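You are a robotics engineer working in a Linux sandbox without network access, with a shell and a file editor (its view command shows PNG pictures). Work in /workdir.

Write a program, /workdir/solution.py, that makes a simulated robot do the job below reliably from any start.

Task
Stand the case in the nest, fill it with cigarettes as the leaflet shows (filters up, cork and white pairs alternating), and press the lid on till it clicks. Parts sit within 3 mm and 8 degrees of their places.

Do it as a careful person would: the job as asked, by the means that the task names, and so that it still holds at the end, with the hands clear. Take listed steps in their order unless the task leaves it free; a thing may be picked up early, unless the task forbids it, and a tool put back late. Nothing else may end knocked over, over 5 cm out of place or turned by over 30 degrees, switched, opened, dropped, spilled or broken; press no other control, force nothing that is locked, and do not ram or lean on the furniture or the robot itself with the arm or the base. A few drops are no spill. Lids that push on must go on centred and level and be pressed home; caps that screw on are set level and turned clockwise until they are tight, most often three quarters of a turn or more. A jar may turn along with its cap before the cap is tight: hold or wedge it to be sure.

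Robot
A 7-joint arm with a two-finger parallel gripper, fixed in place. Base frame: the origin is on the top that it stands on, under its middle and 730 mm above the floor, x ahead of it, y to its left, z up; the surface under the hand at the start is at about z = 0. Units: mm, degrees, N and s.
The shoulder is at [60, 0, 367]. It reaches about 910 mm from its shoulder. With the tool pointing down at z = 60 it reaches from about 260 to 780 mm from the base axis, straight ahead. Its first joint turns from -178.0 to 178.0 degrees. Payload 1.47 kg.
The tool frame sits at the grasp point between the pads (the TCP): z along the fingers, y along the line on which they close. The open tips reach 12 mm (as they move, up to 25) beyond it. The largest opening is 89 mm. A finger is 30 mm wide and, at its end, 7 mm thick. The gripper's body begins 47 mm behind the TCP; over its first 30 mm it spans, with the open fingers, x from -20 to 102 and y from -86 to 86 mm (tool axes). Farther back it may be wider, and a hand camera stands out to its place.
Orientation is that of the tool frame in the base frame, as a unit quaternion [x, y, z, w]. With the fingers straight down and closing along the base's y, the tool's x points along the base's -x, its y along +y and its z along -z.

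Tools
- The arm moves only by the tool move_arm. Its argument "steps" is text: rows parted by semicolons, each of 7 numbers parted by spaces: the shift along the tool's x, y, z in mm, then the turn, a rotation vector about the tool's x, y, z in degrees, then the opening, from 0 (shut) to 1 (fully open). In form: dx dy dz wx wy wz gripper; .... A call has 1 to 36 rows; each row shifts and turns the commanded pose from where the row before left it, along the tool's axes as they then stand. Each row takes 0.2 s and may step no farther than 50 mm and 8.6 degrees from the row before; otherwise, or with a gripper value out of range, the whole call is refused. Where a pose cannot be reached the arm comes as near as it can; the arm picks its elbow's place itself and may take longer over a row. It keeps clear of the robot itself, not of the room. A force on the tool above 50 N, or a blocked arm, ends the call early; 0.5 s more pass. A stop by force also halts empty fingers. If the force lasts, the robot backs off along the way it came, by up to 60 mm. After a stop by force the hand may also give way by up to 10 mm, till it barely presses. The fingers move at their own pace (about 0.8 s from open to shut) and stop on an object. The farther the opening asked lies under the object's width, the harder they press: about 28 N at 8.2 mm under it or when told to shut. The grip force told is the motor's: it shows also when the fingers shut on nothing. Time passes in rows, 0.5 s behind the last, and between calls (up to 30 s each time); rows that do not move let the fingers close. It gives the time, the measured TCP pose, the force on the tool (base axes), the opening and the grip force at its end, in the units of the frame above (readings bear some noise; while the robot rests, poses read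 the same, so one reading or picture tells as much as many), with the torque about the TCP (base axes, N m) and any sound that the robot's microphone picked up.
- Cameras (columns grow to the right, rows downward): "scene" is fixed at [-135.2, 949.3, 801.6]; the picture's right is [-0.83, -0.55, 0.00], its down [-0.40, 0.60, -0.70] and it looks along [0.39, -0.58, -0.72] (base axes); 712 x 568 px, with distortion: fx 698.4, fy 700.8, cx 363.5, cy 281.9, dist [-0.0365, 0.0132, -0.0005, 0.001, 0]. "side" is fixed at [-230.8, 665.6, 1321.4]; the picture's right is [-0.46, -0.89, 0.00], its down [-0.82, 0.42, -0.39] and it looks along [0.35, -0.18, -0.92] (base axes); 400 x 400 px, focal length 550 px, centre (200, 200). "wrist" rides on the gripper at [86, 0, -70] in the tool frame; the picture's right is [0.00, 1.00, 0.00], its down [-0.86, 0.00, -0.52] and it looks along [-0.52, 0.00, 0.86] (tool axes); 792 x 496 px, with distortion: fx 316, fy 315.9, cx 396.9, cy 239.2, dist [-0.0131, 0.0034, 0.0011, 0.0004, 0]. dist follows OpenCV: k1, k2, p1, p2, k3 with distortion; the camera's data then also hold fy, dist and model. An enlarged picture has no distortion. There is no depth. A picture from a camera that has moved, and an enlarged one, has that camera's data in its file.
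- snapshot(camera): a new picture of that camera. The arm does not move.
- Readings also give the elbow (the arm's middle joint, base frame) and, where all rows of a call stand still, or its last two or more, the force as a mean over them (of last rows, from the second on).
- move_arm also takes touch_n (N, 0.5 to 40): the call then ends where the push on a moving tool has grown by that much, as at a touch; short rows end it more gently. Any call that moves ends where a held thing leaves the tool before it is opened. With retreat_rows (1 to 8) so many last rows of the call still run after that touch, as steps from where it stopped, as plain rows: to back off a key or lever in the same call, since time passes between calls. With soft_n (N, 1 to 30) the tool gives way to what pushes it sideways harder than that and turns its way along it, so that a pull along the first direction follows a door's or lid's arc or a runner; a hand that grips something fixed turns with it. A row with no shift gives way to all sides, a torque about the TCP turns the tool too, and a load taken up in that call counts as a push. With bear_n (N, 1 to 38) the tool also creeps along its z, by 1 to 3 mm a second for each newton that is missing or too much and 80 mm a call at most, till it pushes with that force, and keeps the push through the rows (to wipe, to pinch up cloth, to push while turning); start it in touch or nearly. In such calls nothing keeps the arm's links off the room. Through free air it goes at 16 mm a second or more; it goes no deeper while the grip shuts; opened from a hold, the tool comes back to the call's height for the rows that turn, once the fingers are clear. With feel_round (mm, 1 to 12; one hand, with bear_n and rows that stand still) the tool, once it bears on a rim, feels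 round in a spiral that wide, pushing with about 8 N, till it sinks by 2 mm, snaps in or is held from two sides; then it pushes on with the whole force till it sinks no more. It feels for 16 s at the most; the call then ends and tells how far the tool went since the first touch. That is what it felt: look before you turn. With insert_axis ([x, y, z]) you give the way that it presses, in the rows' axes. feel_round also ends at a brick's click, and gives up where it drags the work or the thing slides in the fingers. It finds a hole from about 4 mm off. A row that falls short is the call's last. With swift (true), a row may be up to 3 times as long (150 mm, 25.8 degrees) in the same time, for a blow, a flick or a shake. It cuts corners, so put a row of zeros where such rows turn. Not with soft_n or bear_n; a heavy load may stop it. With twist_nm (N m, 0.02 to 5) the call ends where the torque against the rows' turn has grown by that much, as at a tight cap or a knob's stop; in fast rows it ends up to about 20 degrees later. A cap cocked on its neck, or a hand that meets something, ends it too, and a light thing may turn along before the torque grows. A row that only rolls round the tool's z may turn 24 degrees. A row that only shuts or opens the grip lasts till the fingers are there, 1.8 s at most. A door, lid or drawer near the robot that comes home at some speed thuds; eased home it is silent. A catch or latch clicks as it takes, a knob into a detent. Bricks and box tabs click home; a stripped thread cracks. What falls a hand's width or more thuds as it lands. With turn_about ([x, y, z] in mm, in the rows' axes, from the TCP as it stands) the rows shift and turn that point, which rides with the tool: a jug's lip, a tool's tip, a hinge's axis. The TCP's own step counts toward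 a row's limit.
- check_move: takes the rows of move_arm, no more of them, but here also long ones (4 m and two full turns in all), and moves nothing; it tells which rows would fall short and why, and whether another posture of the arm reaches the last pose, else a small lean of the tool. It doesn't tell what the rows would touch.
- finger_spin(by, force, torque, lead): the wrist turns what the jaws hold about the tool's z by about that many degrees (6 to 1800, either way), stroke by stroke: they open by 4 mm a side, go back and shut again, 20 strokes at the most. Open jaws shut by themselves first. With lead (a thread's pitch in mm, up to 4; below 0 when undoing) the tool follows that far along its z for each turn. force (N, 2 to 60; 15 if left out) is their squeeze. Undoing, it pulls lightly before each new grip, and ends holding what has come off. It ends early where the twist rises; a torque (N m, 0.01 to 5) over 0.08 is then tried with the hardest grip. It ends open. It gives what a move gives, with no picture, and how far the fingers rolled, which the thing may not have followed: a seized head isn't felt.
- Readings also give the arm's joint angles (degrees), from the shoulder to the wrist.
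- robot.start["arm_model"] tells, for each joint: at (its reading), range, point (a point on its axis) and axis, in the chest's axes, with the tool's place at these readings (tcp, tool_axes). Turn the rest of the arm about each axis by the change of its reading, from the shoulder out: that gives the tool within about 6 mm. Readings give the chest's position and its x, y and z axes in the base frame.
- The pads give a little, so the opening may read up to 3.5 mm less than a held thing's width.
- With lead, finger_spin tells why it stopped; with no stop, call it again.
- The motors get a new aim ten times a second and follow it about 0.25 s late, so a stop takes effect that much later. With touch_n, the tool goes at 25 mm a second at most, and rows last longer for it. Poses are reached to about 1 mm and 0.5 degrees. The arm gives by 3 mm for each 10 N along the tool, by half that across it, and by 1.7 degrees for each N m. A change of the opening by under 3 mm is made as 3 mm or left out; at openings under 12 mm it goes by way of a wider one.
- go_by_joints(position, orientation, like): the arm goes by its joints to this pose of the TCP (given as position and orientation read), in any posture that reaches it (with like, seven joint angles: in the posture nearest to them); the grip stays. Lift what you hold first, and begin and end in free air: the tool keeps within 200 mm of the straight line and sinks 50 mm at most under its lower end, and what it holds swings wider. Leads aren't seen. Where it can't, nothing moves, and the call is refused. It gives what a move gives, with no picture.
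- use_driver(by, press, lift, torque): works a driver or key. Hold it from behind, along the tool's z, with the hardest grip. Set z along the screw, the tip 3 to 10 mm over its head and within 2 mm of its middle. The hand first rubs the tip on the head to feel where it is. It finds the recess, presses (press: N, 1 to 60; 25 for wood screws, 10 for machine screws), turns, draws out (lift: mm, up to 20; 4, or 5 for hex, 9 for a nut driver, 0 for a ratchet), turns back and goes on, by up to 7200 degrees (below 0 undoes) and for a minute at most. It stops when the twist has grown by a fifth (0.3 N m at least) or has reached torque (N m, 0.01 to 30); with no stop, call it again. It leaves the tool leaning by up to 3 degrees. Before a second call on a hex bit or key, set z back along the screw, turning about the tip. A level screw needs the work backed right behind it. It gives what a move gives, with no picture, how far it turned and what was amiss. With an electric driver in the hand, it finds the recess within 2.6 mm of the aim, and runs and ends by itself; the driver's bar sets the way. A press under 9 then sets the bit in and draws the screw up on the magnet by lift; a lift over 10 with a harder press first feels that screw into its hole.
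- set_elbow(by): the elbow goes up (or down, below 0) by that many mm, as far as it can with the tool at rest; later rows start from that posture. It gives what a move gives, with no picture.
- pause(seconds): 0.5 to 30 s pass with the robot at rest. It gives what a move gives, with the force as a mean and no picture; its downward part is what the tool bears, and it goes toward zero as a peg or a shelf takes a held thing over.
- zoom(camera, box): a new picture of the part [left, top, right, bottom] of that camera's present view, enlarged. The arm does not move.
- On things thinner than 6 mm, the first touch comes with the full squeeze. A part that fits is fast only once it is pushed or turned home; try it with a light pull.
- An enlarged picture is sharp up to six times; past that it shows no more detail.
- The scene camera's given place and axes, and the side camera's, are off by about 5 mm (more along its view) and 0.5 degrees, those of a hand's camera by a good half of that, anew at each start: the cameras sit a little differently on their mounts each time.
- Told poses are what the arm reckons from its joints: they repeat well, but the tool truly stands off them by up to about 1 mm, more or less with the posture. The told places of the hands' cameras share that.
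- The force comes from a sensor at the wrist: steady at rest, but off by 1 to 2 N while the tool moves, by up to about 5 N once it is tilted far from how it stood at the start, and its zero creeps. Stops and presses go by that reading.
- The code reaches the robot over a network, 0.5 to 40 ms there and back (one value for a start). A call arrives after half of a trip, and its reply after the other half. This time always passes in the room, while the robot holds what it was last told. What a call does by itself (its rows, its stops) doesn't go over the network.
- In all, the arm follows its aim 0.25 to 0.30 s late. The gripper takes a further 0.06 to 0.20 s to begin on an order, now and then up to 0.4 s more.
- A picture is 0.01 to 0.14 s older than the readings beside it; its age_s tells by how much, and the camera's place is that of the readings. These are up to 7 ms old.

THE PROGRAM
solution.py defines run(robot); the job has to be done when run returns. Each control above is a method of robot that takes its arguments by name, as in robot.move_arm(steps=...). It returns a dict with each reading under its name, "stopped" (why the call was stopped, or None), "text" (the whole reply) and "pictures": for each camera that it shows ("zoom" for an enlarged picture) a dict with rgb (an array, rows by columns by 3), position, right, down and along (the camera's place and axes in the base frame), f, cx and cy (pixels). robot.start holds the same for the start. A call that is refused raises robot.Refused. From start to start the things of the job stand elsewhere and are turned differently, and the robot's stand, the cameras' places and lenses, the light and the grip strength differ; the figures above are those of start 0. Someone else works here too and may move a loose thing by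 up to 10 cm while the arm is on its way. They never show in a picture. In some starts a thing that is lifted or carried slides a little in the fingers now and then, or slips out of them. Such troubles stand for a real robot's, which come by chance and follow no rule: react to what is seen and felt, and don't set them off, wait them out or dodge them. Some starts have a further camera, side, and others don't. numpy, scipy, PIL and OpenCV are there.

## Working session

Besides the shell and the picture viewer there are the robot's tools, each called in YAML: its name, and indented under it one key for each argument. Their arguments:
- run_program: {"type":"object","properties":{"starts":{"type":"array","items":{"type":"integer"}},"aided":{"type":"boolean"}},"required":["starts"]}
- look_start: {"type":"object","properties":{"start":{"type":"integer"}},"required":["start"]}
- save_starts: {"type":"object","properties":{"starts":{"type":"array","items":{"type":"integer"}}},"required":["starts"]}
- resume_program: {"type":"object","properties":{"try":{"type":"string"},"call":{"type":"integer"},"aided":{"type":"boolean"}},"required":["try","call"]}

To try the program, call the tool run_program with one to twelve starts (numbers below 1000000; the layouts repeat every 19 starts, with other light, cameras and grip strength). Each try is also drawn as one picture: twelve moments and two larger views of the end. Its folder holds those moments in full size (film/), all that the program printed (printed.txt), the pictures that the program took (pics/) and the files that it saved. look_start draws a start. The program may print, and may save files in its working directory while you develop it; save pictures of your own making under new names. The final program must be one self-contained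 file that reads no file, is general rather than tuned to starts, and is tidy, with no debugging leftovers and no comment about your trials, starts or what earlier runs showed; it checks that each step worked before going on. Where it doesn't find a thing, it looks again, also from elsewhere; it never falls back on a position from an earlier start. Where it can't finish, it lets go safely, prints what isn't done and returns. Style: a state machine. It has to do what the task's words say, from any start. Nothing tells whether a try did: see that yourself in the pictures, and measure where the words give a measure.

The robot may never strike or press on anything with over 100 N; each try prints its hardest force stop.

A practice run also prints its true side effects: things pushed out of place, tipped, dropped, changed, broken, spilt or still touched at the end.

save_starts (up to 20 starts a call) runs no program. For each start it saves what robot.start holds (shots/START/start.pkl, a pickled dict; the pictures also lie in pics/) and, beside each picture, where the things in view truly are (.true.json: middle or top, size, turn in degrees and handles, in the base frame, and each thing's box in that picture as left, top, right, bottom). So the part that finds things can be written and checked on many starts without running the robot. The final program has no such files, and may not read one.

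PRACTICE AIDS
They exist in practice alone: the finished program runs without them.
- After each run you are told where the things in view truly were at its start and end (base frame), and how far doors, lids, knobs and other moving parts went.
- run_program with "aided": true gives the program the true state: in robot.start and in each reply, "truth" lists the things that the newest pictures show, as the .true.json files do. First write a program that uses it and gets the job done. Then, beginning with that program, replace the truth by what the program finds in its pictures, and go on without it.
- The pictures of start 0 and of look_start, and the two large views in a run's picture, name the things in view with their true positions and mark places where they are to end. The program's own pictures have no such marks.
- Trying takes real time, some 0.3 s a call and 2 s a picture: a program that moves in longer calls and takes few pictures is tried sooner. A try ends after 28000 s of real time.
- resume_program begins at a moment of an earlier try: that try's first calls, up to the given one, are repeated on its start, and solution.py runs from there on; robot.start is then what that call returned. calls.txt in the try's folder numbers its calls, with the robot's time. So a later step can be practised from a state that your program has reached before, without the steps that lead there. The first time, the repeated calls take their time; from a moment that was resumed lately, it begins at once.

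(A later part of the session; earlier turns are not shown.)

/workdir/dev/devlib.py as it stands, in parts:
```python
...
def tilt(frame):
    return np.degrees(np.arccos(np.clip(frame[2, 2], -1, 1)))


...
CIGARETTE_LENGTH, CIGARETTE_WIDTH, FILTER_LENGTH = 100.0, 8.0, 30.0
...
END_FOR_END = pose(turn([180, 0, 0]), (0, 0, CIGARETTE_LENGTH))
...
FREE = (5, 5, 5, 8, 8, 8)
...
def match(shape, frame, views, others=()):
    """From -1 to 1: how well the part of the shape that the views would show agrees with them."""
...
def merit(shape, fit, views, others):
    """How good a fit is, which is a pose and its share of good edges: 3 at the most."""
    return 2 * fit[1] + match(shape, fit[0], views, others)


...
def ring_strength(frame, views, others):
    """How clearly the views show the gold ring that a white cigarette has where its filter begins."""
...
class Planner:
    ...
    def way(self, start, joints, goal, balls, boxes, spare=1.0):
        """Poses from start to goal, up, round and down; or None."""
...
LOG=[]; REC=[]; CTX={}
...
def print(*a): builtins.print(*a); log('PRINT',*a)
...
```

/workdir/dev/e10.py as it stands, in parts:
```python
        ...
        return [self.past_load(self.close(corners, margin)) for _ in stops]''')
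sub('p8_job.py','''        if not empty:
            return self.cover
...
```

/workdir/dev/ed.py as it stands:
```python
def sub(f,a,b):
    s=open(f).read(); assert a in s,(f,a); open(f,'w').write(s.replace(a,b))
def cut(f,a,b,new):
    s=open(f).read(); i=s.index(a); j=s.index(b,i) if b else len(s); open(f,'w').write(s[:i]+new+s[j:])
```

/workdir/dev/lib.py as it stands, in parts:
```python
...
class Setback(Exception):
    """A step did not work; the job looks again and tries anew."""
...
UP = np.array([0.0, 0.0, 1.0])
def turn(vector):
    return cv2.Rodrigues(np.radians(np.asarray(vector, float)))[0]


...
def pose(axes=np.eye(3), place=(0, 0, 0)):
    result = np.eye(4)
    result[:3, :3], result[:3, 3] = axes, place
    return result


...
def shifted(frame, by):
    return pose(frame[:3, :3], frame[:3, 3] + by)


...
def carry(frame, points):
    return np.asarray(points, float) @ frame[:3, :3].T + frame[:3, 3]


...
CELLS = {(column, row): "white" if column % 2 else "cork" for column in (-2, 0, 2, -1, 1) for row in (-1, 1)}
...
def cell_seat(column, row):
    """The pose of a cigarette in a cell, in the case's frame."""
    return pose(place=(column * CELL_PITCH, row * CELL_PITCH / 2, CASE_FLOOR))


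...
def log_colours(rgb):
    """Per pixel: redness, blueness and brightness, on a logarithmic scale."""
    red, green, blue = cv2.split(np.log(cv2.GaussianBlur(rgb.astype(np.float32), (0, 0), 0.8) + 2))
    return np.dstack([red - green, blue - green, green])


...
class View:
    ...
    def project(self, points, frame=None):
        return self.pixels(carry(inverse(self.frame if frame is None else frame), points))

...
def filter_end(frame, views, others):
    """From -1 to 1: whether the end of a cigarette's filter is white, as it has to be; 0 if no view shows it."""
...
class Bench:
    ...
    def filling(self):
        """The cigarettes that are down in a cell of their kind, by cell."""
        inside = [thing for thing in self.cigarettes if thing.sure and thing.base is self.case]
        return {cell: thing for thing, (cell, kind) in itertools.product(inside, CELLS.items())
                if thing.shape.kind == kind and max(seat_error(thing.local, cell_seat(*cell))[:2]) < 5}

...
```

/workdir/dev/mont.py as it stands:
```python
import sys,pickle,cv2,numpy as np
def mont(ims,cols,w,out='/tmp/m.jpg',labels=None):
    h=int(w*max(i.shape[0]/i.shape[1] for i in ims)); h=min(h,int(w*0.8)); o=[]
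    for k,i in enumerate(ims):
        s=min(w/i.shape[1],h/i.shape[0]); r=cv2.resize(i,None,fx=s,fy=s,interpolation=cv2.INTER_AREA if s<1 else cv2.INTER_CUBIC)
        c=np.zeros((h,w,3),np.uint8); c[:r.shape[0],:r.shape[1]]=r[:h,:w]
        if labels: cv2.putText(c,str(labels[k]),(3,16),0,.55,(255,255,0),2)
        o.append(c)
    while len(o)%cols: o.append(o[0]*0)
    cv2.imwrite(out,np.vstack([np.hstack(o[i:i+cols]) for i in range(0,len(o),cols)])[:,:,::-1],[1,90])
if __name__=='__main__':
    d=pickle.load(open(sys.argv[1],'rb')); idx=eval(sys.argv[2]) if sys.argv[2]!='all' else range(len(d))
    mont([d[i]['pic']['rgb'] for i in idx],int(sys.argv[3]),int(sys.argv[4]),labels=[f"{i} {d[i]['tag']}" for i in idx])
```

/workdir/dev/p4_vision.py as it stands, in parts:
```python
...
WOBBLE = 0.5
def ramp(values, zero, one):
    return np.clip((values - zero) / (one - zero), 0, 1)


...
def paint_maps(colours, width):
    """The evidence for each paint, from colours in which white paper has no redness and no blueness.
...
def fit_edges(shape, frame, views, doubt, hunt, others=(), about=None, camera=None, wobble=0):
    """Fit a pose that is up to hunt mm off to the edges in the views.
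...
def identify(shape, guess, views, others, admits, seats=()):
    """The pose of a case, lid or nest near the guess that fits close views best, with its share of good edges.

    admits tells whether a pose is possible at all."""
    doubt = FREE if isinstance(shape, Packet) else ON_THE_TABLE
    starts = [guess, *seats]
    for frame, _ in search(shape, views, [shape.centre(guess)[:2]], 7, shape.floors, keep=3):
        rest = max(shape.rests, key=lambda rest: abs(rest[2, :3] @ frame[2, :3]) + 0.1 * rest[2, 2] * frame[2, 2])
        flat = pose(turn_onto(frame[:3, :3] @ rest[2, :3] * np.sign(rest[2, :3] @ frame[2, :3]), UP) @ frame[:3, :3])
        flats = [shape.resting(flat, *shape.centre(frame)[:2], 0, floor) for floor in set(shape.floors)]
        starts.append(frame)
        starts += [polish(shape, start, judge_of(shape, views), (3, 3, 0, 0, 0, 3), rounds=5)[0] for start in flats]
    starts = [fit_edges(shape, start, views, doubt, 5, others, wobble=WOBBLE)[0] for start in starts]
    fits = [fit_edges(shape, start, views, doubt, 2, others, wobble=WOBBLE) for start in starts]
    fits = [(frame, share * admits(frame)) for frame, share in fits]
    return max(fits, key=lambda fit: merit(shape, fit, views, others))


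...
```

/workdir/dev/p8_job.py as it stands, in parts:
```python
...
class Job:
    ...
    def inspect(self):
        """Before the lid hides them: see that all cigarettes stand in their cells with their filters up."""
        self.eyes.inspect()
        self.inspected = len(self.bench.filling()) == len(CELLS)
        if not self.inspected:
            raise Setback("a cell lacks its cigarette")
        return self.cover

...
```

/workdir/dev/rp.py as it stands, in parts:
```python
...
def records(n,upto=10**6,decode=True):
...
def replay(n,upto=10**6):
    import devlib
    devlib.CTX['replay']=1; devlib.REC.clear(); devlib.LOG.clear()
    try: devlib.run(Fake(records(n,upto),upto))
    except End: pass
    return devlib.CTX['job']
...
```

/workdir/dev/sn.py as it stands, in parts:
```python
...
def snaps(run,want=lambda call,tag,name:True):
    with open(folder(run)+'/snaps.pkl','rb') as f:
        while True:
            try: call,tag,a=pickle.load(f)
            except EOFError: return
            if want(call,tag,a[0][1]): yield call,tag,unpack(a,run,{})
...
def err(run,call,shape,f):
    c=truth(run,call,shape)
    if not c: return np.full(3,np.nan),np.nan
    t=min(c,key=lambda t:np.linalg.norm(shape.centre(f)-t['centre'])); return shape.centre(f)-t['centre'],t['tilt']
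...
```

```bash
cd /workdir/dev && L=../runs/031_start22222/log.txt; grep -n "calib\|cam " $L | cut -c1-150; n=$(grep -n "inspect" $L | head -1 | cut -d: -f1); sed -n "$((n-1)),$((n+48))p" $L | cut -c1-170
```

```text
5:[28] calib nest [508.  178.6  17.9] tilt 0.0 moved [0. 0. 0.] 0.0deg q0.87 m0.99 err [ 0.   0.6 -0.1] tilt 0
6:[28]   cam [ 1.5  0.6 -0.5] [-1. -0.  4.]
[265]   target case [507.7 179.   51.2] tilt 0.0 moved [-0.5  0.1  1.2] 0.0deg q0.79 m0.74 err [-0.3  1.   1.2] tilt 0
[265] inspect 10 0.6s
[269] untwist [ -6.8  -4.8  -2.1 157.1  -0.3  27.7  53. ]
[271] identify lid [397.7 -68.8  24.8] tilt 71.6 moved [-0.4  0.5 -0.5] 0.1deg q0.93 m0.69 err [-0.3  1.2  0.8] tilt 109
[271] choose lid 2 w72/88 skew 0 lean 34/38 head -78/42 to [507.7 179.   75.2] 2.9s
[273] confirm lid [397.1 -69.4  25.2] tilt 71.9 moved [-0.6 -0.6  0.4] 0.3deg q0.96 m0.70 err [-0.9  0.6  1.2] tilt 109
[276] grip True 70.8
[280]   target case [508.7 179.5  50.2] tilt 0.0 moved [1.  0.5 0.2] 0.1deg q0.75 m0.51 err [0.7 1.5 0.2] tilt 0
[281]   scene case q0.93
[281]   held(2) lid [507.8 178.9 179.2] tilt 0.2 moved [ 0.4  0.5 -1.2] 0.3deg q0.86 m0.65 err [0.8 0.9 1.2] tilt 180
[284]   target case [508.7 179.5  50. ] tilt 0.0 moved [-0. -0. -0.] 0.2deg q0.85 m0.58 err [ 0.7  1.5 -0. ] tilt 0
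[285]   scene case q0.97
[285]   held(2) lid [508.9 179.  152.1] tilt 0.6 moved [-0.1 -0.6  0. ] 0.5deg q0.89 m0.69 err [0.9 1.  0.1] tilt 180
[287]   REPLY move_arm stopped in row 9: touch [524.1, 192.6, 154.9] | None [0.2, -0.2, 1.3] 70.8
[291]   target case [508.2 179.3  50. ] tilt 0.0 moved [-0.4 -0.2 -0. ] 0.3deg q0.82 m0.65 err [ 0.2  1.3 -0. ] tilt 0
[292]   scene case q0.78
[292]   held(2) lid [507.9 179.7 152. ] tilt 0.3 moved [-0.   0.1  0.3] 0.3deg q0.88 m0.67 err [-0.1  0.7 -0. ] tilt 180
[294]   REPLY move_arm stopped in row 9: touch [521.3, 191.1, 155.1] | None [0.3, -0.1, 1.0] 70.8
[298]   target case [508.4 179.2  50.1] tilt 0.0 moved [ 0.2 -0.1  0.1] 0.2deg q0.83 m0.62 err [0.4 1.2 0.1] tilt 0
[299]   scene case q0.89
[299]   held(2) lid [508.1 179.8 152. ] tilt 0.4 moved [-0.3 -0.1 -0. ] 0.1deg q0.91 m0.66 err [0.1 0.8 0. ] tilt 180
[301]   REPLY move_arm stopped in row 9: touch [525.5, 194.2, 154.8] | None [0.1, -0.4, 1.2] 70.8
[305]   target case [508.2 179.4  50.2] tilt 0.0 moved [-0.2  0.2  0.2] 0.1deg q0.81 m0.68 err [0.2 1.4 0.2] tilt 0
[306]   scene case q0.96
[306]   held(2) lid [508.2 178.7 151.5] tilt 0.9 moved [ 0.1 -0.1 -0.1] 0.8deg q0.89 m0.66 err [0.2 0.7 0.5] tilt 179
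[308]   REPLY move_arm stopped in row 8: touch [520.9, 190.6, 154.9] | None [0.4, -0.5, 1.1] 70.8
[312]   target case [509.3 179.5  49.8] tilt 0.0 moved [ 1.   0.2 -0.2] 0.1deg q0.82 m0.60 err [ 1.3  1.5 -0.2] tilt 0
[313]   scene case q0.96
[313]   held(2) lid [509.  179.3 151.7] tilt 1.3 moved [0.8 0.3 0. ] 1.2deg q0.93 m0.67 err [ 1.   1.3 -0.3] tilt 178
[315]   REPLY move_arm stopped in row 9: touch [526.4, 194.6, 154.9] | None [0.1, -0.1, 1.2] 70.8
[317] PRINT deliver: the lid does not go in
[322] identify case [508.4 180.3  50.5] tilt 1.0 moved [-0.9  0.7  0.7] 1.0deg q0.82 m0.35 err [0.4 2.3 0.5] tilt 0
[325]   target case [508.5 179.4  50.2] tilt 0.0 moved [ 0.  -0.3  0.2] 0.1deg q0.72 m0.56 err [0.5 1.4 0.2] tilt 0
[326]   scene case q0.94
[326]   held(2) lid [507.6 179.4 178.5] tilt 0.7 moved [-0.8 -0.2  0.1] 0.7deg q0.88 m0.67 err [0.6 0.4 0.5] tilt 180
[329]   target case [508.3 179.2  49.8] tilt 0.0 moved [-0.2 -0.2 -0.2] 0.2deg q0.81 m0.55 err [ 0.3  1.2 -0.2] tilt 0
[330]   scene case q0.96
[330]   held(2) lid [507.4 179.8 151.6] tilt 0.8 moved [-0.4  0.2 -0.1] 0.7deg q0.87 m0.65 err [-0.6  0.8 -0.4] tilt 179
[332]   REPLY move_arm stopped in row 9: touch [524.3, 192.4, 154.9] | None [0.1, 0.0, 0.9] 70.8
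[336]   target case [508.4 179.   50. ] tilt 0.0 moved [ 0.1 -0.2  0. ] 0.0deg q0.83 m0.56 err [0.4 1.  0. ] tilt 0
[337]   scene case q0.94
[337]   held(2) lid [507.9 178.3 151.2] tilt 0.2 moved [ 0.4 -0.6 -0.2] 0.2deg q0.85 m0.67 err [-0.1  0.3  0.2] tilt 180
[339]   REPLY move_arm stopped in row 9: touch [522.5, 191.2, 155.1] | None [0.2, -0.2, 1.1] 70.8
[343]   target case [508.2 179.6  50. ] tilt 0.0 moved [-0.3  0.6 -0. ] 0.2deg q0.81 m0.61 err [ 0.2  1.6 -0. ] tilt 0
[344]   scene case q0.96
[344]   held(2) lid [507.5 180.3 151.7] tilt 0.1 moved [-0.3  0.6  0.1] 0.1deg q0.84 m0.66 err [-0.5  1.3 -0.3] tilt 180
[346]   REPLY move_arm stopped in row 9: touch [525.1, 193.9, 155.1] | None [-0.1, -0.2, 1.0] 70.8
[350]   target case [508.3 179.5  50. ] tilt 0.0 moved [ 0.1 -0.1 -0. ] 0.0deg q0.81 m0.60 err [ 0.3  1.5 -0. ] tilt 0
[351]   scene case q0.96
[351]   held(2) lid [508.  179.7 151.6] tilt 0.2 moved [ 0.4 -0.1 -0.1] 0.4deg q0.87 m0.68 err [ 0.   0.7 -0.4] tilt 180
```

```bash
cd /workdir/dev && python - <<'E'
from rp import records
from mont import mont
A=records('031_start20103',270); a=[list(A[i][2]['pictures'].values())[0]['rgb'] for i in (263,265,267)]; del A
B=records('031_start22222',290); idx=[i for i in range(266,286) if B[i][2]['pictures']]; b=[list(B[i][2]['pictures'].values())[0]['rgb'] for i in idx]
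mont(a+b[:6],3,500,labels=[263,265,267]+idx[:6])
E
sed -n 17,111p p3_shapes.py; sed -n 168,263p p3_shapes.py
```

```text
def rectangle(x, y, z, at=(0, 0)):
    corners = [(at[0] + i * x / 2, at[1] + j * y / 2, z) for i, j in ((-1, -1), (1, -1), (1, 1), (-1, 1))]
    return list(zip(corners, corners[1:] + corners[:1]))


def posts(x, y, z_low, z_high):
    return [((i * x / 2, j * y / 2, z_low), (i * x / 2, j * y / 2, z_high)) for i in (-1, 1) for j in (-1, 1)]


class Grasp:
    """A way to hold a thing, from the tool's axes and the middle of the finger tips in the thing's frame.

    tool is where the hand goes, held is where it is once the fingers have shut. With a skew the two differ:
    the hand comes in aslant, and the pads tip the thing as they shut."""

    def __init__(self, axes, tips, width, worth, play=16, skew=0):
        self.held = pose(axes, tips - axes[:, 2] * finger_reach(width))
        pads = pose(place=(0, 0, finger_reach(width) - 9))
        self.tool = self.held @ pads @ pose(turn([skew, 0, 0])) @ inverse(pads) if skew else self.held
        self.width, self.opening, self.worth, self.skew = width, min(width + play, FULL_OPENING), worth, skew


def points_along(edges):
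    """Rows of a point and a direction, spread along straight edges."""
    rows = []
    for a, b in np.array(edges, float):
        length = np.linalg.norm(b - a)
        rows += [np.r_[a + (b - a) / length * along, (b - a) / length]
                 for along in np.linspace(1.8, length - 1.8, max(2, int(length / 2.5)))]
    return np.array(rows).reshape(-1, 6)


class Shape:
    """What a thing looks like: solid blocks, painted patches and sharp edges, all in its own frame."""

    rests = [np.eye(4)]
    twins = [np.eye(4), HALF_TURN]
    floors = (0, 0)
    telltale = None

    def __init__(self, name, solids, spacing, edges=(), mark=None):
        self.name = name
        self.boxes = [box for box, _ in solids]
        self.corners = np.vstack([box.corners() for box in self.boxes])
        self.middle = (self.corners.min(0) + self.corners.max(0)) / 2
        self.radius = np.linalg.norm(self.corners - self.middle, axis=1).max()
        self.patches = {}
        for box, paint in solids:
            for points, normal, area in box.faces(spacing):
                bare = np.min([other.distance(points + normal * 0.5) for other in self.boxes], axis=0) > 0
                for point in points[bare]:
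                    self.add_patch(point, normal * area, mark(point, normal, paint) if mark else paint)
        self.sharp_edges = self.all_edges = points_along(edges)

    def add_patch(self, point, facing, paint):
        """A spot of paint; facing is its normal times its weight."""
        if paint:
            self.patches.setdefault(paint, []).append(np.r_[point, facing])

    def add_apron(self, x, y, spacing, paint):
        """Expect that paint on the table along a rectangle round the thing."""
        for a, b in np.array(rectangle(x, y, 0)):
            for point in np.linspace(a, b, int(np.linalg.norm(b - a) / spacing), endpoint=False):
                self.add_patch(point, UP * spacing ** 2, paint)

    def solids(self, frame):
        return [box.at(frame) for box in self.boxes]

    def outline(self, eye, rough):
        """Points on the edges, and the edges' directions there; rounded edges serve for a rough fit only."""
        return np.hsplit(self.all_edges if rough else self.sharp_edges, 2)

    def pinched(self, across, opening):
        """The shape as it looks between fingers that have shut to that opening, along the direction across."""
        axis, scale, shape = np.abs(across).argmax(), np.ones(6), copy.copy(self)
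        scale[axis] = np.clip(opening / np.ptp(self.corners[:, axis]), 0.94, 1)
        middle = np.r_[self.middle, 0, 0, 0]
        shape.sharp_edges = shape.all_edges = (self.sharp_edges - middle) * scale + middle
        shape.boxes = [Box(*(np.array([box.low, box.high]) - self.middle) * scale[:3] + self.middle)
                       for box in self.boxes]
        return shape

    def centre(self, frame):
        return carry(frame, self.middle)

    def nearest_twin(self, frame, other):
        """Of the poses that look the same as frame, the one that is turned least from the other."""
        return min((frame @ twin for twin in self.twins), key=lambda twin: gap(twin, other)[1])

    def resting(self, rest, x, y, yaw, floor=0.0):
        """The pose in which it lies on the floor in the way of rest, with its middle over x, y."""
        frame = flat_pose(0, 0, 0, yaw) @ rest
        return shifted(frame, np.r_[[x, y] - self.centre(frame)[:2], floor - carry(frame, self.corners)[:, 2].min()])


    def outline(self, eye, rough):
        radius, ahead = CIGARETTE_WIDTH / 2, bearing(eye)
        spread = np.degrees(np.arccos(min(1, radius / np.hypot(*eye[:2]))))
        points = [level(ahead + side * spread) * radius + UP * z for side in (-1, 1) for z in np.arange(2, 99, 2.5)]
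        directions = [UP] * len(points)
        for z in (0, CIGARETTE_LENGTH - FILTER_LENGTH, CIGARETTE_LENGTH):
            end_seen = (z == 0 and eye[2] < 0) or (z == CIGARETTE_LENGTH and eye[2] > z)
            for angle in ahead + np.linspace(-55, 55, 19) + 180 * end_seen:
                points.append(level(angle) * radius + UP * z)
                directions.append(level(angle + 90))
        return np.array(points), np.array(directions)


def cell_seat(column, row):
    """The pose of a cigarette in a cell, in the case's frame."""
    return pose(place=(column * CELL_PITCH, row * CELL_PITCH / 2, CASE_FLOOR))


def make_case():
    def mark(point, normal, paint):
        label = paint == "blue" and abs(normal[1]) > 0.5 and abs(point[0]) < 29 and 16 < point[2] < 37
        return "label" if label else paint

    edges = rectangle(CASE_WIDTH, CASE_DEPTH, 0) + rectangle(CASE_WIDTH, CASE_DEPTH, CASE_SHOULDER)
    edges += posts(CASE_WIDTH, CASE_DEPTH, 0, CASE_SHOULDER) + rectangle(66.1, 28.2, CASE_SHOULDER)
    edges += posts(66.1, 28.2, CASE_SHOULDER, 69) + rectangle(64.2, 26.3, CASE_HEIGHT)
    for cell in CELLS:
        edges += rectangle(CELL_MOUTH, CELL_MOUTH, CASE_HEIGHT, cell_seat(*cell)[:2, 3])
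    solids = [(block(CASE_WIDTH, CASE_DEPTH, 0, CASE_SHOULDER), "blue"),
              (block(66, 28, CASE_SHOULDER, CASE_HEIGHT), "gold")]
    return Packet("case", solids, 6, edges, mark)


def make_lid():
    def mark(point, normal, paint):
        if abs(normal[1]) > 0.5 and abs(point[0]) < 29 and 29 < point[2] < 38:
            return "print"
        if abs(normal[1]) > 0.5 and abs(point[0]) < 5 and 7 < point[2] < 21:
            return None
        return "hollow" if normal[2] < -0.5 else paint

    edges = rectangle(CASE_WIDTH, CASE_DEPTH, 0) + rectangle(CASE_WIDTH, CASE_DEPTH, LID_HEIGHT)
    edges += posts(CASE_WIDTH, CASE_DEPTH, 0, LID_HEIGHT)
    lid = Packet("lid", [(block(CASE_WIDTH, CASE_DEPTH, 0, LID_HEIGHT), "blue")], 6, edges, mark)
    for side, x, z in itertools.product((-1, 1), (-2, 2), (11, 14, 17)):
        lid.add_patch((x, side * CASE_DEPTH / 2, z), (0, side * 70, 0), "gold")
    return lid


def make_nest():
    edges = rectangle(90.7, 53, NEST_HEIGHT) + rectangle(79.3, 41.4, NEST_HEIGHT)
    nest = Shape("nest", [(block(140, 96, 0, 12), "grey"), (block(90.7, 53, 12, NEST_HEIGHT), "grey")], 9, edges)
    nest.all_edges = points_along(edges + rectangle(139.4, 95.4, 11.5))
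    nest.telltale = ("grey", 20, 100)
    nest.add_apron(175, 131, 12, "table")
    return nest


def make_stand(kind):
    rows, places = {"cork": ((-40, 40), (-55, 0, 55)), "white": ((40,), (-75, -25, 25, 75))}[kind]
    solids, edges = [(block(210, 160, 0, BOARD_TOP), "wood")], rectangle(210, 160, BOARD_TOP)
    for row in rows:
        solids.append((block(places[-1] * 2 + 40, 24, BOARD_TOP, RACK_TOP, (0, row)), "wood"))
        edges += rectangle(places[-1] * 2 + 40, 24, RACK_TOP, (0, row))
    stand = Shape(kind + " stand", solids, 14, edges)
    stand.add_apron(245, 195, 16, "table")
    stand.kind, stand.twins, stand.telltale = kind, Shape.twins[:len(rows)], ("wood", 15, 150)
    stand.slots = [flat_pose(x, y, BOARD_TOP, 0) for y in rows for x in places]
    for slot, z, angle in itertools.product(stand.slots, range(44, 100, 8), (0, 90, 180, 270)):
        paint = FILTER_PAINT[kind] if z > CIGARETTE_LENGTH - FILTER_LENGTH else "paper"
        stand.add_patch(carry(slot, UP * z), level(angle) * 250, paint + " stick")
    return stand


def make_leaflet():
    """Its frame is at the middle of the lower edge, with y towards the back."""
    sheet = pose(turn([-27.3, 0, 0]))
    solids = [(Box((-210, 0, 0), (210, 5, 298), sheet), None), (Box((-210, 0, 0), (210, 190, 5)), None)]
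    leaflet = Shape("leaflet", solids, 200)
    for x, z in itertools.product(np.arange(-222, 223, 12), np.arange(-18, 320, 12)):
        edge = min(210 - abs(x), z, 298 - z)
        if z > 0 and abs(edge) < 19:
            leaflet.add_patch(carry(sheet, (x, 0, z)), -sheet[:3, 1] * 144, "paper" if edge > 0 else "not paper")
        elif z < 0:
            leaflet.add_patch((x, z, 0), UP * 144, "table")
        elif x % 36 == 6 and z % 36 == 6:
            leaflet.add_patch(carry(sheet, (x, 0, z)), -sheet[:3, 1] * 400, "paper")
    return leaflet


FILTER_PAINT = {"cork": "cork", "white": "paper"}
CASE, LID, NEST, LEAFLET = make_case(), make_lid(), make_nest(), make_leaflet()
STANDS = {kind: make_stand(kind) for kind in FILTER_PAINT}
CIGARETTES = {kind: Cigarette(kind) for kind in FILTER_PAINT}
```

View /tmp/m.jpg

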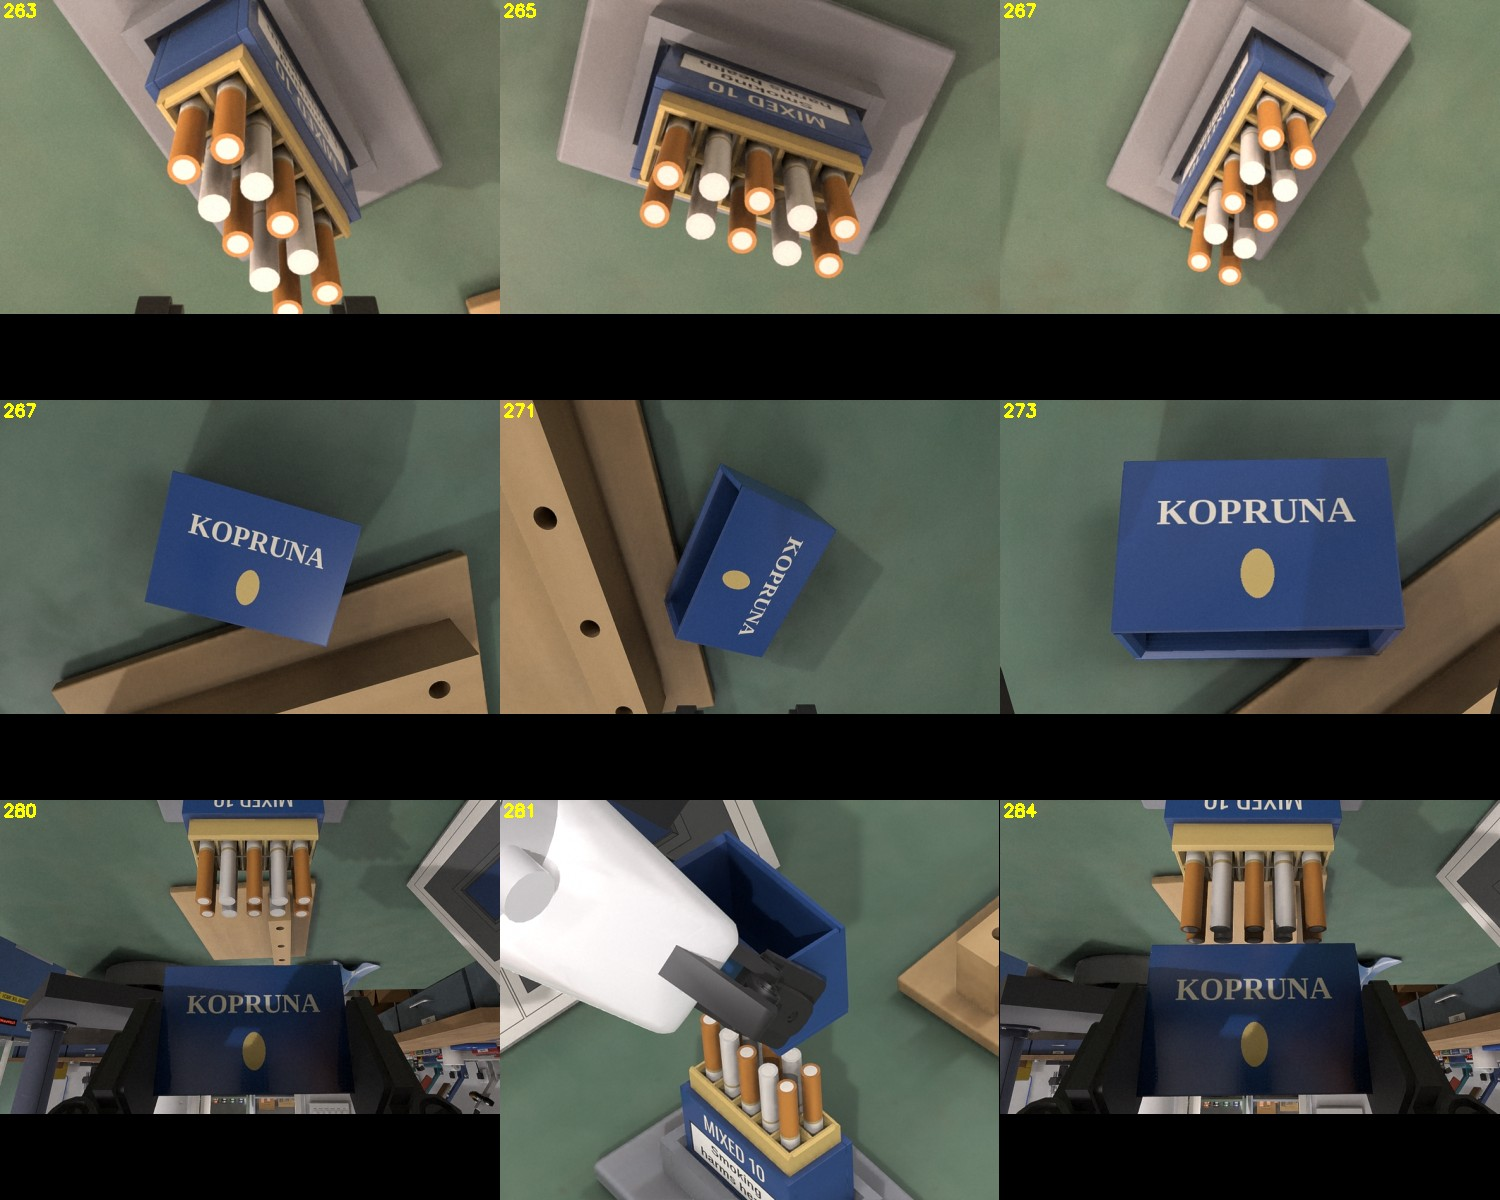

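```bash
cd /workdir/dev && sed -n 111,235p p4_vision.py
```

```text
        field = np.dstack([(across ** 2 - down ** 2).sum(-1), 2 * (across * down).sum(-1)])
        field *= (self.known / (np.linalg.norm(field, axis=-1) + 0.03))[..., None]
        return cv2.GaussianBlur(field, (0, 0), blur).reshape(-1, 2)

    def look_up(self, paint, pixels):
        if not self.paints:
            width = CIGARETTE_WIDTH * self.focal * max(0.3, -self.told[2, 2]) / self.told[2, 3]
            maps = paint_maps(log_colours(self.rgb) - self.camera.table - (0.2, 0.13, 0), width)
            for name, value in maps.items():
                self.paints[name] = np.int8(np.round(80 * np.clip(value, -1.5, 1.5)))
        index = self.index_of(pixels)
        return self.paints[paint].take(index) / np.float32(80), self.known.take(index)

    def sample(self, paint, pixels):
        """For each pixel, from -1 to 1: how much it speaks for that paint; 0 where nothing can be told."""
        evidence, known = self.look_up(paint, pixels)
        return evidence * known

    def pixels(self, points):
        """Where points that are given in the camera's own frame show."""
        return points[..., :2] / np.maximum(points[..., 2:], 1) * self.focal + self.centre


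def paint_maps(colours, width):
    """The evidence for each paint, from colours in which white paper has no redness and no blueness.

    width is that of a cigarette on the table, in pixels."""
    red, blue, light = cv2.split(colours.astype(np.float32))
    neutral = ramp(np.hypot(red, blue - 0.02), 0.15, 0.09)
    table = ramp(np.hypot(red + 0.2, (blue + 0.13) * 1.1), 0.16, 0.09)
    paper = neutral * ramp(light, 0.1, 0.35)
    grey = ramp(np.hypot(red + 0.01, blue - 0.05), 0.13, 0.08) * ramp(light, -1.4, -0.9) * ramp(light, 0.75, 0.5)
    warm = ramp(blue, -0.12, -0.2) * ramp(red, -0.06, 0.02)
    gold = warm * ramp(red + 0.42 * blue, 0.02, -0.02) * ramp(blue, -0.2, -0.28)
    cork = ramp(red, 0.27, 0.36) * ramp(blue, -0.35, -0.5) * (1 - gold)
    wood = warm * ramp(red, 0.08, 0.14) * (1 - gold) * (1 - cork)
    bluish = ramp(blue, 0.08, 0.17) * ramp(red, 0.0, -0.06)
    cloth = bluish * ramp(blue + 1.2 * red, 0.03, -0.03) * ramp(blue, 0.47, 0.38) * ramp(light, -0.75, -0.45)
    navy = bluish * (1 - cloth)
    sheen = ramp(blue, -0.16, -0.06) * (1 - table) * (1 - cloth)
    dark = ramp(light, -0.9, -1.4)
    stick = neutral * ramp(light, -0.35, -0.05)
    whiteness = light + np.minimum(np.minimum(red, blue), 0)
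    ridge = cv2.morphologyEx(whiteness, cv2.MORPH_TOPHAT, np.ones((int(2.5 * width) | 1,) * 2))
    return {"whiteness": whiteness, "redness": 2 * np.maximum(red, 0.12), "blueness": 2 * blue,
            "streak": stick * ramp(ridge, 0.15, 0.4),
            "table": 2 * table - 1 + dark * (1 - table), "wood": 2 * wood - 1,
            "grey": 2 * grey - 1, "paper": 2 * stick - 1, "not paper": 1 - 2 * paper,
            "gold": 3 * gold - 1.5 + 0.7 * wood, "cork": 2 * cork - 1 + 0.6 * wood,
            "paper stick": stick, "cork stick": cork,
            "blue": np.maximum(2 * navy + 0.6 * cloth, np.maximum(1.3 * sheen, 0.9 * dark)) - 1,
            "navy or gold": 2 * np.maximum(navy, gold) - 1,
            "hollow": np.maximum(2 * navy, 1.3 * dark) - 1,
            "label": 2 * np.maximum(neutral, 0.45 * (1 - table)) - 1, "print": 2 * np.maximum(navy, 0.7 * sheen) - 1}


def paint_score(shape, frames, views):
    """For each pose: the area over which the views show the shape's paints, less that where they don't."""
    frames = np.asarray(frames, np.float32)
    total = np.zeros(len(frames))
    for view in views:
        seen = inverse(view.frame).astype(np.float32) @ frames
        axes, place = seen[:, :3, :3].transpose(0, 2, 1), seen[:, None, :3, 3]
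        for paint, patches in shape.patches.items():
            patches = np.asarray(patches, np.float32)
            points = patches[:, :3] @ axes + place
            area = -np.einsum("npk,npk->np", patches[:, 3:] @ axes, points) / np.linalg.norm(points, axis=-1)
            total += (np.maximum(area, 0) * view.sample(paint, view.pixels(points))).sum(1)
    return total / len(views)


def paint_match(shape, frame, views, others=()):
    """The share of the shape, as the views would show it, that has the right paint: from -1 to 1."""
    score = area = 0.0
    for view, (paint, patches) in itertools.product(views, shape.patches.items()):
        patches = np.array(patches)
        points = carry(frame, patches[:, :3])
        rays = view.frame[:3, 3] - points
        facing = (patches[:, 3:] @ frame[:3, :3].T * rays).sum(1) / np.linalg.norm(rays, axis=1)
        weights = np.maximum(facing, 0) * view.shows(points, blinds=others)
        score, area = score + weights @ view.sample(paint, view.project(points)), area + weights.sum()
    return score / max(area, 300.0)


STATIONS = np.r_[0, np.arange(2.5, CIGARETTE_LENGTH, 5), CIGARETTE_LENGTH].astype(np.float32)
STATION_WEIGHTS = np.r_[4, np.ones(len(STATIONS) - 2), 4]


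def stick_evidence(shape, frames, view):
    """For each pose of a cigarette and each station along it: how well it stands out from what is beside it."""
    def stands_out(paint, inner, outer):
        (a, a_known), (b, b_known) = view.look_up(paint, view.pixels(inner)), view.look_up(paint, view.pixels(outer))
        return np.clip((a - b) / 0.3, -0.5, 1) * a_known * b_known

    def flanks(paint, points):
        wide = [stands_out(paint, points, points + side * 9 * across) for side in (-1, 1)]
        snug = [stands_out(paint, points + side * 2.2 * across, points + side * 6 * across) for side in (-1, 1)]
        return (np.minimum(*wide) + np.minimum(*snug)) / 2

    seen = (inverse(view.frame) @ frames).astype(np.float32)
    axis = seen[:, None, :3, 2]
    points = seen[:, None, :3, 3] + STATIONS[:, None] * axis
    ray = points[:, 10:11] / np.linalg.norm(points[:, 10:11], axis=-1, keepdims=True)
    across = np.cross(axis, ray)
    across /= np.linalg.norm(across, axis=-1, keepdims=True) + 1e-6
    outward = np.cross(ray, across) * np.float32([[-1], [1]])
    ends = points[:, [0, -1]] + outward * np.abs((axis * ray).sum(-1, keepdims=True)) * CIGARETTE_WIDTH / 2
    tips = stands_out("whiteness", ends - 2.5 * outward, ends + 2.5 * outward)
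    joint = np.searchsorted(STATIONS, CIGARETTE_LENGTH - FILTER_LENGTH)
    filter_paint = "redness" if shape.kind == "cork" else "whiteness"
    if shape.kind == "cork":
        tips[:, 1] = np.maximum(tips[:, 1], stands_out(filter_paint, ends - 1.2 * outward, ends + 2.5 * outward)[:, 1])
    sides = flanks("whiteness", points[:, 1:joint]), flanks(filter_paint, points[:, joint:-1])
    return np.column_stack([tips[:, 0], *sides, tips[:, 1]])


def score(shape, frames, views):
    """For each pose: how much the views speak for it."""
    if isinstance(shape, Cigarette):
        return np.mean([stick_evidence(shape, frames, view) @ STATION_WEIGHTS for view in views], axis=0)
    return paint_score(shape, frames, views)


def match(shape, frame, views, others=()):
    """From -1 to 1: how well the part of the shape that the views would show agrees with them."""
```

```bash
cd /workdir/dev && cat > t_fe.py <<'E'
from sn import *
np.set_printoptions(precision=2)
run='031_start20103'
for call,tag,a in snaps(run,lambda c,t,n:c==267 and t=='target'):
    shape,frame,views,doubt,hunt,others,about,r=a; v=views[0]; print(v.index,v.camera.table)
    for cell,kind in CELLS.items():
        f=r[0]@cell_seat(*cell)
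        best=max(((filter_end(g,[v],[]),g) for g in [shifted(f,s) for s in itertools.product((-2,-1,0,1,2),(-2,-1,0,1,2),(0,))]),key=lambda x:x[0])
        px=v.project(carry(best[1],UP*100)).round().astype(int)
        print(cell,kind,f'{filter_end(f,[v],[]):.2f} {best[0]:.2f}',best[1][:2,3]-f[:2,3],v.rgb[px[1],px[0]],log_colours(v.rgb)[px[1],px[0]]-v.camera.table)
E
python t_fe.py
```

```text
265 [-0.08 -0.22  4.86]
(-2, -1) cork 0.91 0.95 [ 1. -1.] [255 245 225] [0.12 0.13 0.64]
(-2, 1) cork 0.66 0.83 [ 0. -2.] [255 248 229] [0.1  0.13 0.66]
(0, -1) cork 0.81 0.83 [ 0. -2.] [252 246 225] [0.1  0.13 0.65]
(0, 1) cork 0.60 0.70 [-1.  1.] [255 255 232] [0.09 0.13 0.68]
(2, -1) cork 0.74 0.81 [-1.  1.] [255 248 226] [0.1  0.13 0.65]
(2, 1) cork 0.70 0.85 [1. 0.] [255 249 232] [0.1  0.14 0.66]
(-1, -1) white 0.76 0.98 [2. 2.] [155 134 113] [0.21 0.08 0.14]
(-1, 1) white 0.67 0.95 [2. 2.] [253 239 221] [0.13 0.14 0.62]
(1, -1) white 0.66 0.94 [1. 2.] [255 245 228] [0.11 0.14 0.65]
(1, 1) white 0.55 0.88 [2. 2.] [252 239 222] [0.13 0.15 0.63]
```

```bash
cd /workdir/dev && python - <<'E'
from ed import *
sub('p4_vision.py','''            maps = paint_maps(log_colours(self.rgb) - self.camera.table - (0.2, 0.13, 0), width)
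            for name, value in maps.items():
''','''            colours = log_colours(self.rgb) - self.camera.table - (0.2, 0.13, 0)
            # Where the picture is blown out it has lost its colour cast.
            colours[..., :2] *= ramp(self.rgb.min(-1, keepdims=True).astype(np.float32), 232, 212)
            for name, value in paint_maps(colours, width).items():
''')
sub('p4_vision.py','''    starts = [fit_edges(shape, start, views, doubt, 5, others, wobble=WOBBLE)[0] for start in starts]
    fits = [fit_edges(shape, start, views, doubt, 2, others, wobble=WOBBLE) for start in starts]
''','''    starts = [fit_edges(shape, start, views, doubt, 5, others, wobble=WOBBLE)[0] for start in starts]
    starts += [start @ shape.upended for start in starts if isinstance(shape, Packet)]
    fits = [fit_edges(shape, start, views, doubt, 2, others, wobble=WOBBLE) for start in starts]
''')
sub('p3_shapes.py','''        self.radius = np.linalg.norm(self.corners - self.middle, axis=1).max()
''','''        self.radius = np.linalg.norm(self.corners - self.middle, axis=1).max()
        self.upended = pose(turn([180, 0, 0]), 2 * self.middle * (0, 1, 1))
''')
sub('p8_job.py','''        self.eyes.inspect()
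        self.inspected = len(self.bench.filling()) == len(CELLS)
        if not self.inspected:
            raise Setback("a cell lacks its cigarette")
''','''        self.eyes.inspect()
        self.inspected = True
        if len(self.bench.filling()) < len(CELLS):
            raise Setback("a cigarette is missed in its cell, and needs a closer look")
''')
E
grep -n "END_FOR_END" p[0-9]*.py; sed -n 555,585p p4_vision.py
```

```text
p3_shapes.py:14:END_FOR_END = pose(turn([180, 0, 0]), (0, 0, CIGARETTE_LENGTH))
p3_shapes.py:161:        turns = [end @ twin for end in (np.eye(4), END_FOR_END) for twin in self.twins]
p4_vision.py:571:        frame = max(frame, frame @ END_FOR_END, key=lambda way: ring_strength(way, views, others) + 0.1 * way[2, 2])
p5_bench.py:142:                   if any(enters(thing.shape, frame @ end, seat) for end in (np.eye(4), END_FOR_END))]
    """How clearly the views show the gold ring that a white cigarette has where its filter begins."""
    heights, total = np.arange(-10, 10, 0.2), 0.0
    for view in views:
        eye = carry(inverse(frame), view.frame[:3, 3])
        lines = [level(bearing(eye) + angle) * CIGARETTE_WIDTH / 2 for angle in (-30, -15, 0, 15, 30)]
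        points = carry(frame, np.array(lines)[:, None] + UP * (CIGARETTE_LENGTH - FILTER_LENGTH + heights[:, None]))
        if view.shows(points[2], blinds=others).mean() > 0.7:
            blueness = view.sample("blueness", view.project(points)).mean(0)
            total += np.median(blueness) - blueness[np.abs(heights) < 4].min()
    return total


def identify_stick(shape, guess, views, others):
    """The pose of a cigarette near the guess that fits close views best, with its share of good edges."""
    frame, share = refine(shape, guess, views, (4, 4, 4, 6, 6, 6), 3, others, wobble=WOBBLE)
    if shape.kind == "white":
        frame = max(frame, frame @ END_FOR_END, key=lambda way: ring_strength(way, views, others) + 0.1 * way[2, 2])
    for floor in (0, BOARD_TOP):
        middle = np.r_[shape.centre(frame)[:2], floor + CIGARETTE_WIDTH / 2]
        if abs(tilt(frame) - 90) < 3.5 and abs(shape.centre(frame)[2] - middle[2]) < 3.5:
            axes = turn([0, 0, bearing(frame[:3, 2])]) @ turn([0, 90, 0])
            lying = pose(axes, middle - axes @ shape.middle)
            frame = fit_edges(shape, lying, views, (2, 2, 0, 0, 0, 2), 2, others, wobble=WOBBLE)[0]
    return shape.squared(frame), share
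```

```bash
cd /workdir/dev && python - <<'E'
from ed import *
sub('p3_shapes.py','''END_FOR_END = pose(turn([180, 0, 0]), (0, 0, CIGARETTE_LENGTH))
''','')
sub('p3_shapes.py','(np.eye(4), END_FOR_END)','(np.eye(4), self.upended)')
sub('p4_vision.py','''        frame = max(frame, frame @ END_FOR_END, key=lambda way: ring_strength(way, views, others) + 0.1 * way[2, 2])
''','''        frame = max(frame, frame @ shape.upended, key=lambda way: ring_strength(way, views, others) + 0.1 * way[2, 2])
''')
sub('p5_bench.py','(np.eye(4), END_FOR_END)','(np.eye(4), thing.shape.upended)')
E
awk 'length>120' p[0-9]*.py; sh build.sh; sed -i 's/c==267 and/c in (267,292) and/' t_fe.py; cat > t_fe2.py <<'E'
import rp,devlib
from devlib import *
job=rp.replay('031_start20103',267); print(devlib.LOG[-3:])
E
python t_fe2.py
cat > t_flip.py <<'E'
import sys,glob
from sn import *
runs=[d.split('/')[-1] for d in sorted(glob.glob('/workdir/runs/02[678]_*')+glob.glob('/workdir/runs/03*'))][int(sys.argv[1])::2]
n=0
for run in runs:
    for call,tag,a in snaps(run,lambda c,t,n:t=='identify' and n in('case','lid')):
        shape,guess,views,others,r=a
        if r[1]<.55: continue
        e,tl=err(run,call,shape,r[0])
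        if np.isnan(tl) or np.linalg.norm(e)>10: continue
        flip=fit_edges(shape,r[0]@shape.upended,views,FREE,2,others,wobble=WOBBLE)
        m0,m1=merit(shape,r,views,others),merit(shape,flip,views,others); n+=1
        if m0-m1<.25 or abs(tilt(r[0])-tl)>12: print(run,call,shape.name,f'tilt {tilt(r[0]):.0f} true {tl} merit {m0:.2f} flipped {m1:.2f} match {match(shape,r[0],views,others):.2f} {match(shape,flip[0],views,others):.2f} q {r[1]:.2f} {flip[1]:.2f}')
print(n)
E
export OMP_NUM_THREADS=1; (timeout 400 python t_flip.py 0 > /tmp/f0 & timeout 400 python t_flip.py 1 > /tmp/f1; wait); cat /tmp/f0 /tmp/f1 | awk '{d=$9-$11; if (d<0.12 || NF<3) print}' | cut -c1-140 | head -50; cat /tmp/f0 /tmp/f1 | wc -l
```

```text
DIVERGED at 237 zoom move_arm
calls 237 cpu 68 mem 376
['[234]   target case [236.1 338.3  50.1] tilt 0.0 moved [-0.4 -0.9  0.1] 0.3deg q0.62 m0.71 err [0.1 0.3 0.1] tilt 0', '[235]   scene case q0.87', '[235]   held(2) white cigarette [232.3 354.  184.2] tilt 1.0 moved [0.8 1.4 2.3] 1.3deg q0.78 m0.50 err [0.3 1.  2.2] tilt 0']
026_start102 418 lid tilt 1 true 3 merit 2.48 flipped 2.47 match 0.96 0.96 q 0.76 0.76
026_start102 431 lid tilt 1 true 0 merit 2.54 flipped 2.49 match 0.99 0.94 q 0.77 0.77
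026_start96 364 lid tilt 0 true 0 merit 2.62 flipped 2.57 match 0.96 0.91 q 0.83 0.83
026_start96 374 lid tilt 0 true 0 merit 2.62 flipped 2.57 match 0.96 0.91 q 0.83 0.83
026_start98 381 lid tilt 0 true 0 merit 2.76 flipped 2.70 match 0.94 0.88 q 0.91 0.91
026_start98 391 lid tilt 0 true 0 merit 2.70 flipped 2.65 match 0.94 0.89 q 0.88 0.88
027_start100 350 lid tilt 0 true 0 merit 2.67 flipped 2.61 match 0.98 0.91 q 0.85 0.85
027_start100 360 lid tilt 1 true 0 merit 2.70 flipped 2.63 match 1.00 0.93 q 0.85 0.85
027_start104 332 lid tilt 0 true 0 merit 2.69 flipped 2.63 match 0.95 0.91 q 0.87 0.86
027_start104 342 lid tilt 0 true 0 merit 2.58 flipped 2.53 match 0.96 0.91 q 0.81 0.81
027_start106 544 lid tilt 0 true 0 merit 2.64 flipped 2.57 match 0.98 0.92 q 0.83 0.82
027_start106 554 lid tilt 0 true 0 merit 2.69 flipped 2.63 match 0.98 0.93 q 0.86 0.85
027_start108 334 lid tilt 0 true 0 merit 2.73 flipped 2.66 match 0.99 0.93 q 0.87 0.87
027_start108 345 lid tilt 0 true 0 merit 2.67 flipped 2.60 match 0.99 0.93 q 0.84 0.84
028_start109 343 lid tilt 1 true 0 merit 2.49 flipped 2.44 match 0.94 0.90 q 0.77 0.77
028_start109 353 lid tilt 1 true 0 merit 2.45 flipped 2.42 match 0.94 0.90 q 0.76 0.76
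028_start111 343 lid tilt 0 true 0 merit 2.77 flipped 2.71 match 0.98 0.92 q 0.90 0.90
028_start111 353 lid tilt 0 true 0 merit 2.76 flipped 2.70 match 0.98 0.92 q 0.89 0.89
028_start113 435 lid tilt 2 true 0 merit 2.34 flipped 2.32 match 0.93 0.92 q 0.71 0.70
028_start113 445 lid tilt 2 true 0 merit 2.29 flipped 2.26 match 0.92 0.91 q 0.68 0.67
028_start115 367 lid tilt 0 true 0 merit 2.71 flipped 2.67 match 0.96 0.92 q 0.87 0.88
028_start115 377 lid tilt 0 true 0 merit 2.60 flipped 2.55 match 0.97 0.92 q 0.82 0.81
030_start4750 320 lid tilt 0 true 0 merit 2.78 flipped 2.72 match 0.94 0.88 q 0.92 0.92
030_start4750 331 lid tilt 1 true 0 merit 2.61 flipped 2.56 match 0.97 0.92 q 0.82 0.82
031_start22222 43 lid tilt 72 true 109 merit 2.58 flipped 2.90 match 0.69 1.01 q 0.94 0.94
031_start22222 271 lid tilt 72 true 109 merit 2.55 flipped 2.88 match 0.69 1.02 q 0.93 0.93
031_start22222 426 lid tilt 180 true 180 merit 2.43 flipped 2.39 match 0.79 0.76 q 0.82 0.82
031_start22222 442 lid tilt 3 true 180 merit 2.26 flipped 2.28 match 0.74 0.78 q 0.76 0.75
031_start22222 595 lid tilt 180 true 180 merit 2.80 flipped 2.77 match 0.85 0.82 q 0.98 0.98
031_start22222 659 lid tilt 1 true 0 merit 2.67 flipped 2.63 match 0.97 0.93 q 0.85 0.85
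031_start22222 669 lid tilt 1 true 0 merit 2.59 flipped 2.54 match 0.98 0.93 q 0.81 0.80
031_start24680 341 lid tilt 0 true 0 merit 2.74 flipped 2.69 match 0.97 0.90 q 0.89 0.89
031_start26001 324 lid tilt 0 true 0 merit 2.84 flipped 2.79 match 0.96 0.92 q 0.94 0.93
031_start26001 334 lid tilt 0 true 0 merit 2.71 flipped 2.65 match 0.97 0.92 q 0.87 0.86
136
026_start101 350 lid tilt 1 true 0 merit 2.88 flipped 2.82 match 0.99 0.93 q 0.94 0.95
026_start101 360 lid tilt 1 true 0 merit 2.91 flipped 2.84 match 0.99 0.92 q 0.96 0.96
026_start95 380 lid tilt 0 true 0 merit 2.44 flipped 2.39 match 0.98 0.93 q 0.73 0.73
026_start95 390 lid tilt 0 true 0 merit 2.51 flipped 2.39 match 0.99 0.94 q 0.76 0.73
026_start97 400 lid tilt 1 true 1 merit 2.55 flipped 2.56 match 0.93 0.92 q 0.81 0.82
026_start99 363 lid tilt 0 true 0 merit 2.69 flipped 2.64 match 0.96 0.90 q 0.86 0.87
026_start99 373 lid tilt 0 true 0 merit 2.46 flipped 2.43 match 0.96 0.91 q 0.75 0.76
027_start103 389 lid tilt 1 true 0 merit 2.61 flipped 2.56 match 0.81 0.77 q 0.90 0.89
027_start103 412 lid tilt 0 true 0 merit 2.84 flipped 2.75 match 0.95 0.92 q 0.94 0.92
027_start103 422 lid tilt 1 true 0 merit 2.69 flipped 2.66 match 0.94 0.92 q 0.87 0.87
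027_start105 347 lid tilt 1 true 0 merit 2.67 flipped 2.61 match 0.98 0.93 q 0.84 0.84
027_start105 357 lid tilt 1 true 0 merit 2.67 flipped 2.61 match 0.98 0.94 q 0.84 0.84
027_start107 507 lid tilt 1 true 0 merit 2.75 flipped 2.73 match 0.93 0.92 q 0.91 0.91
027_start107 517 lid tilt 1 true 0 merit 2.66 flipped 2.64 match 0.93 0.91 q 0.86 0.86
027_start97 334 lid tilt 1 true 0 merit 2.41 flipped 2.41 match 0.92 0.91 q 0.75 0.75
81
```

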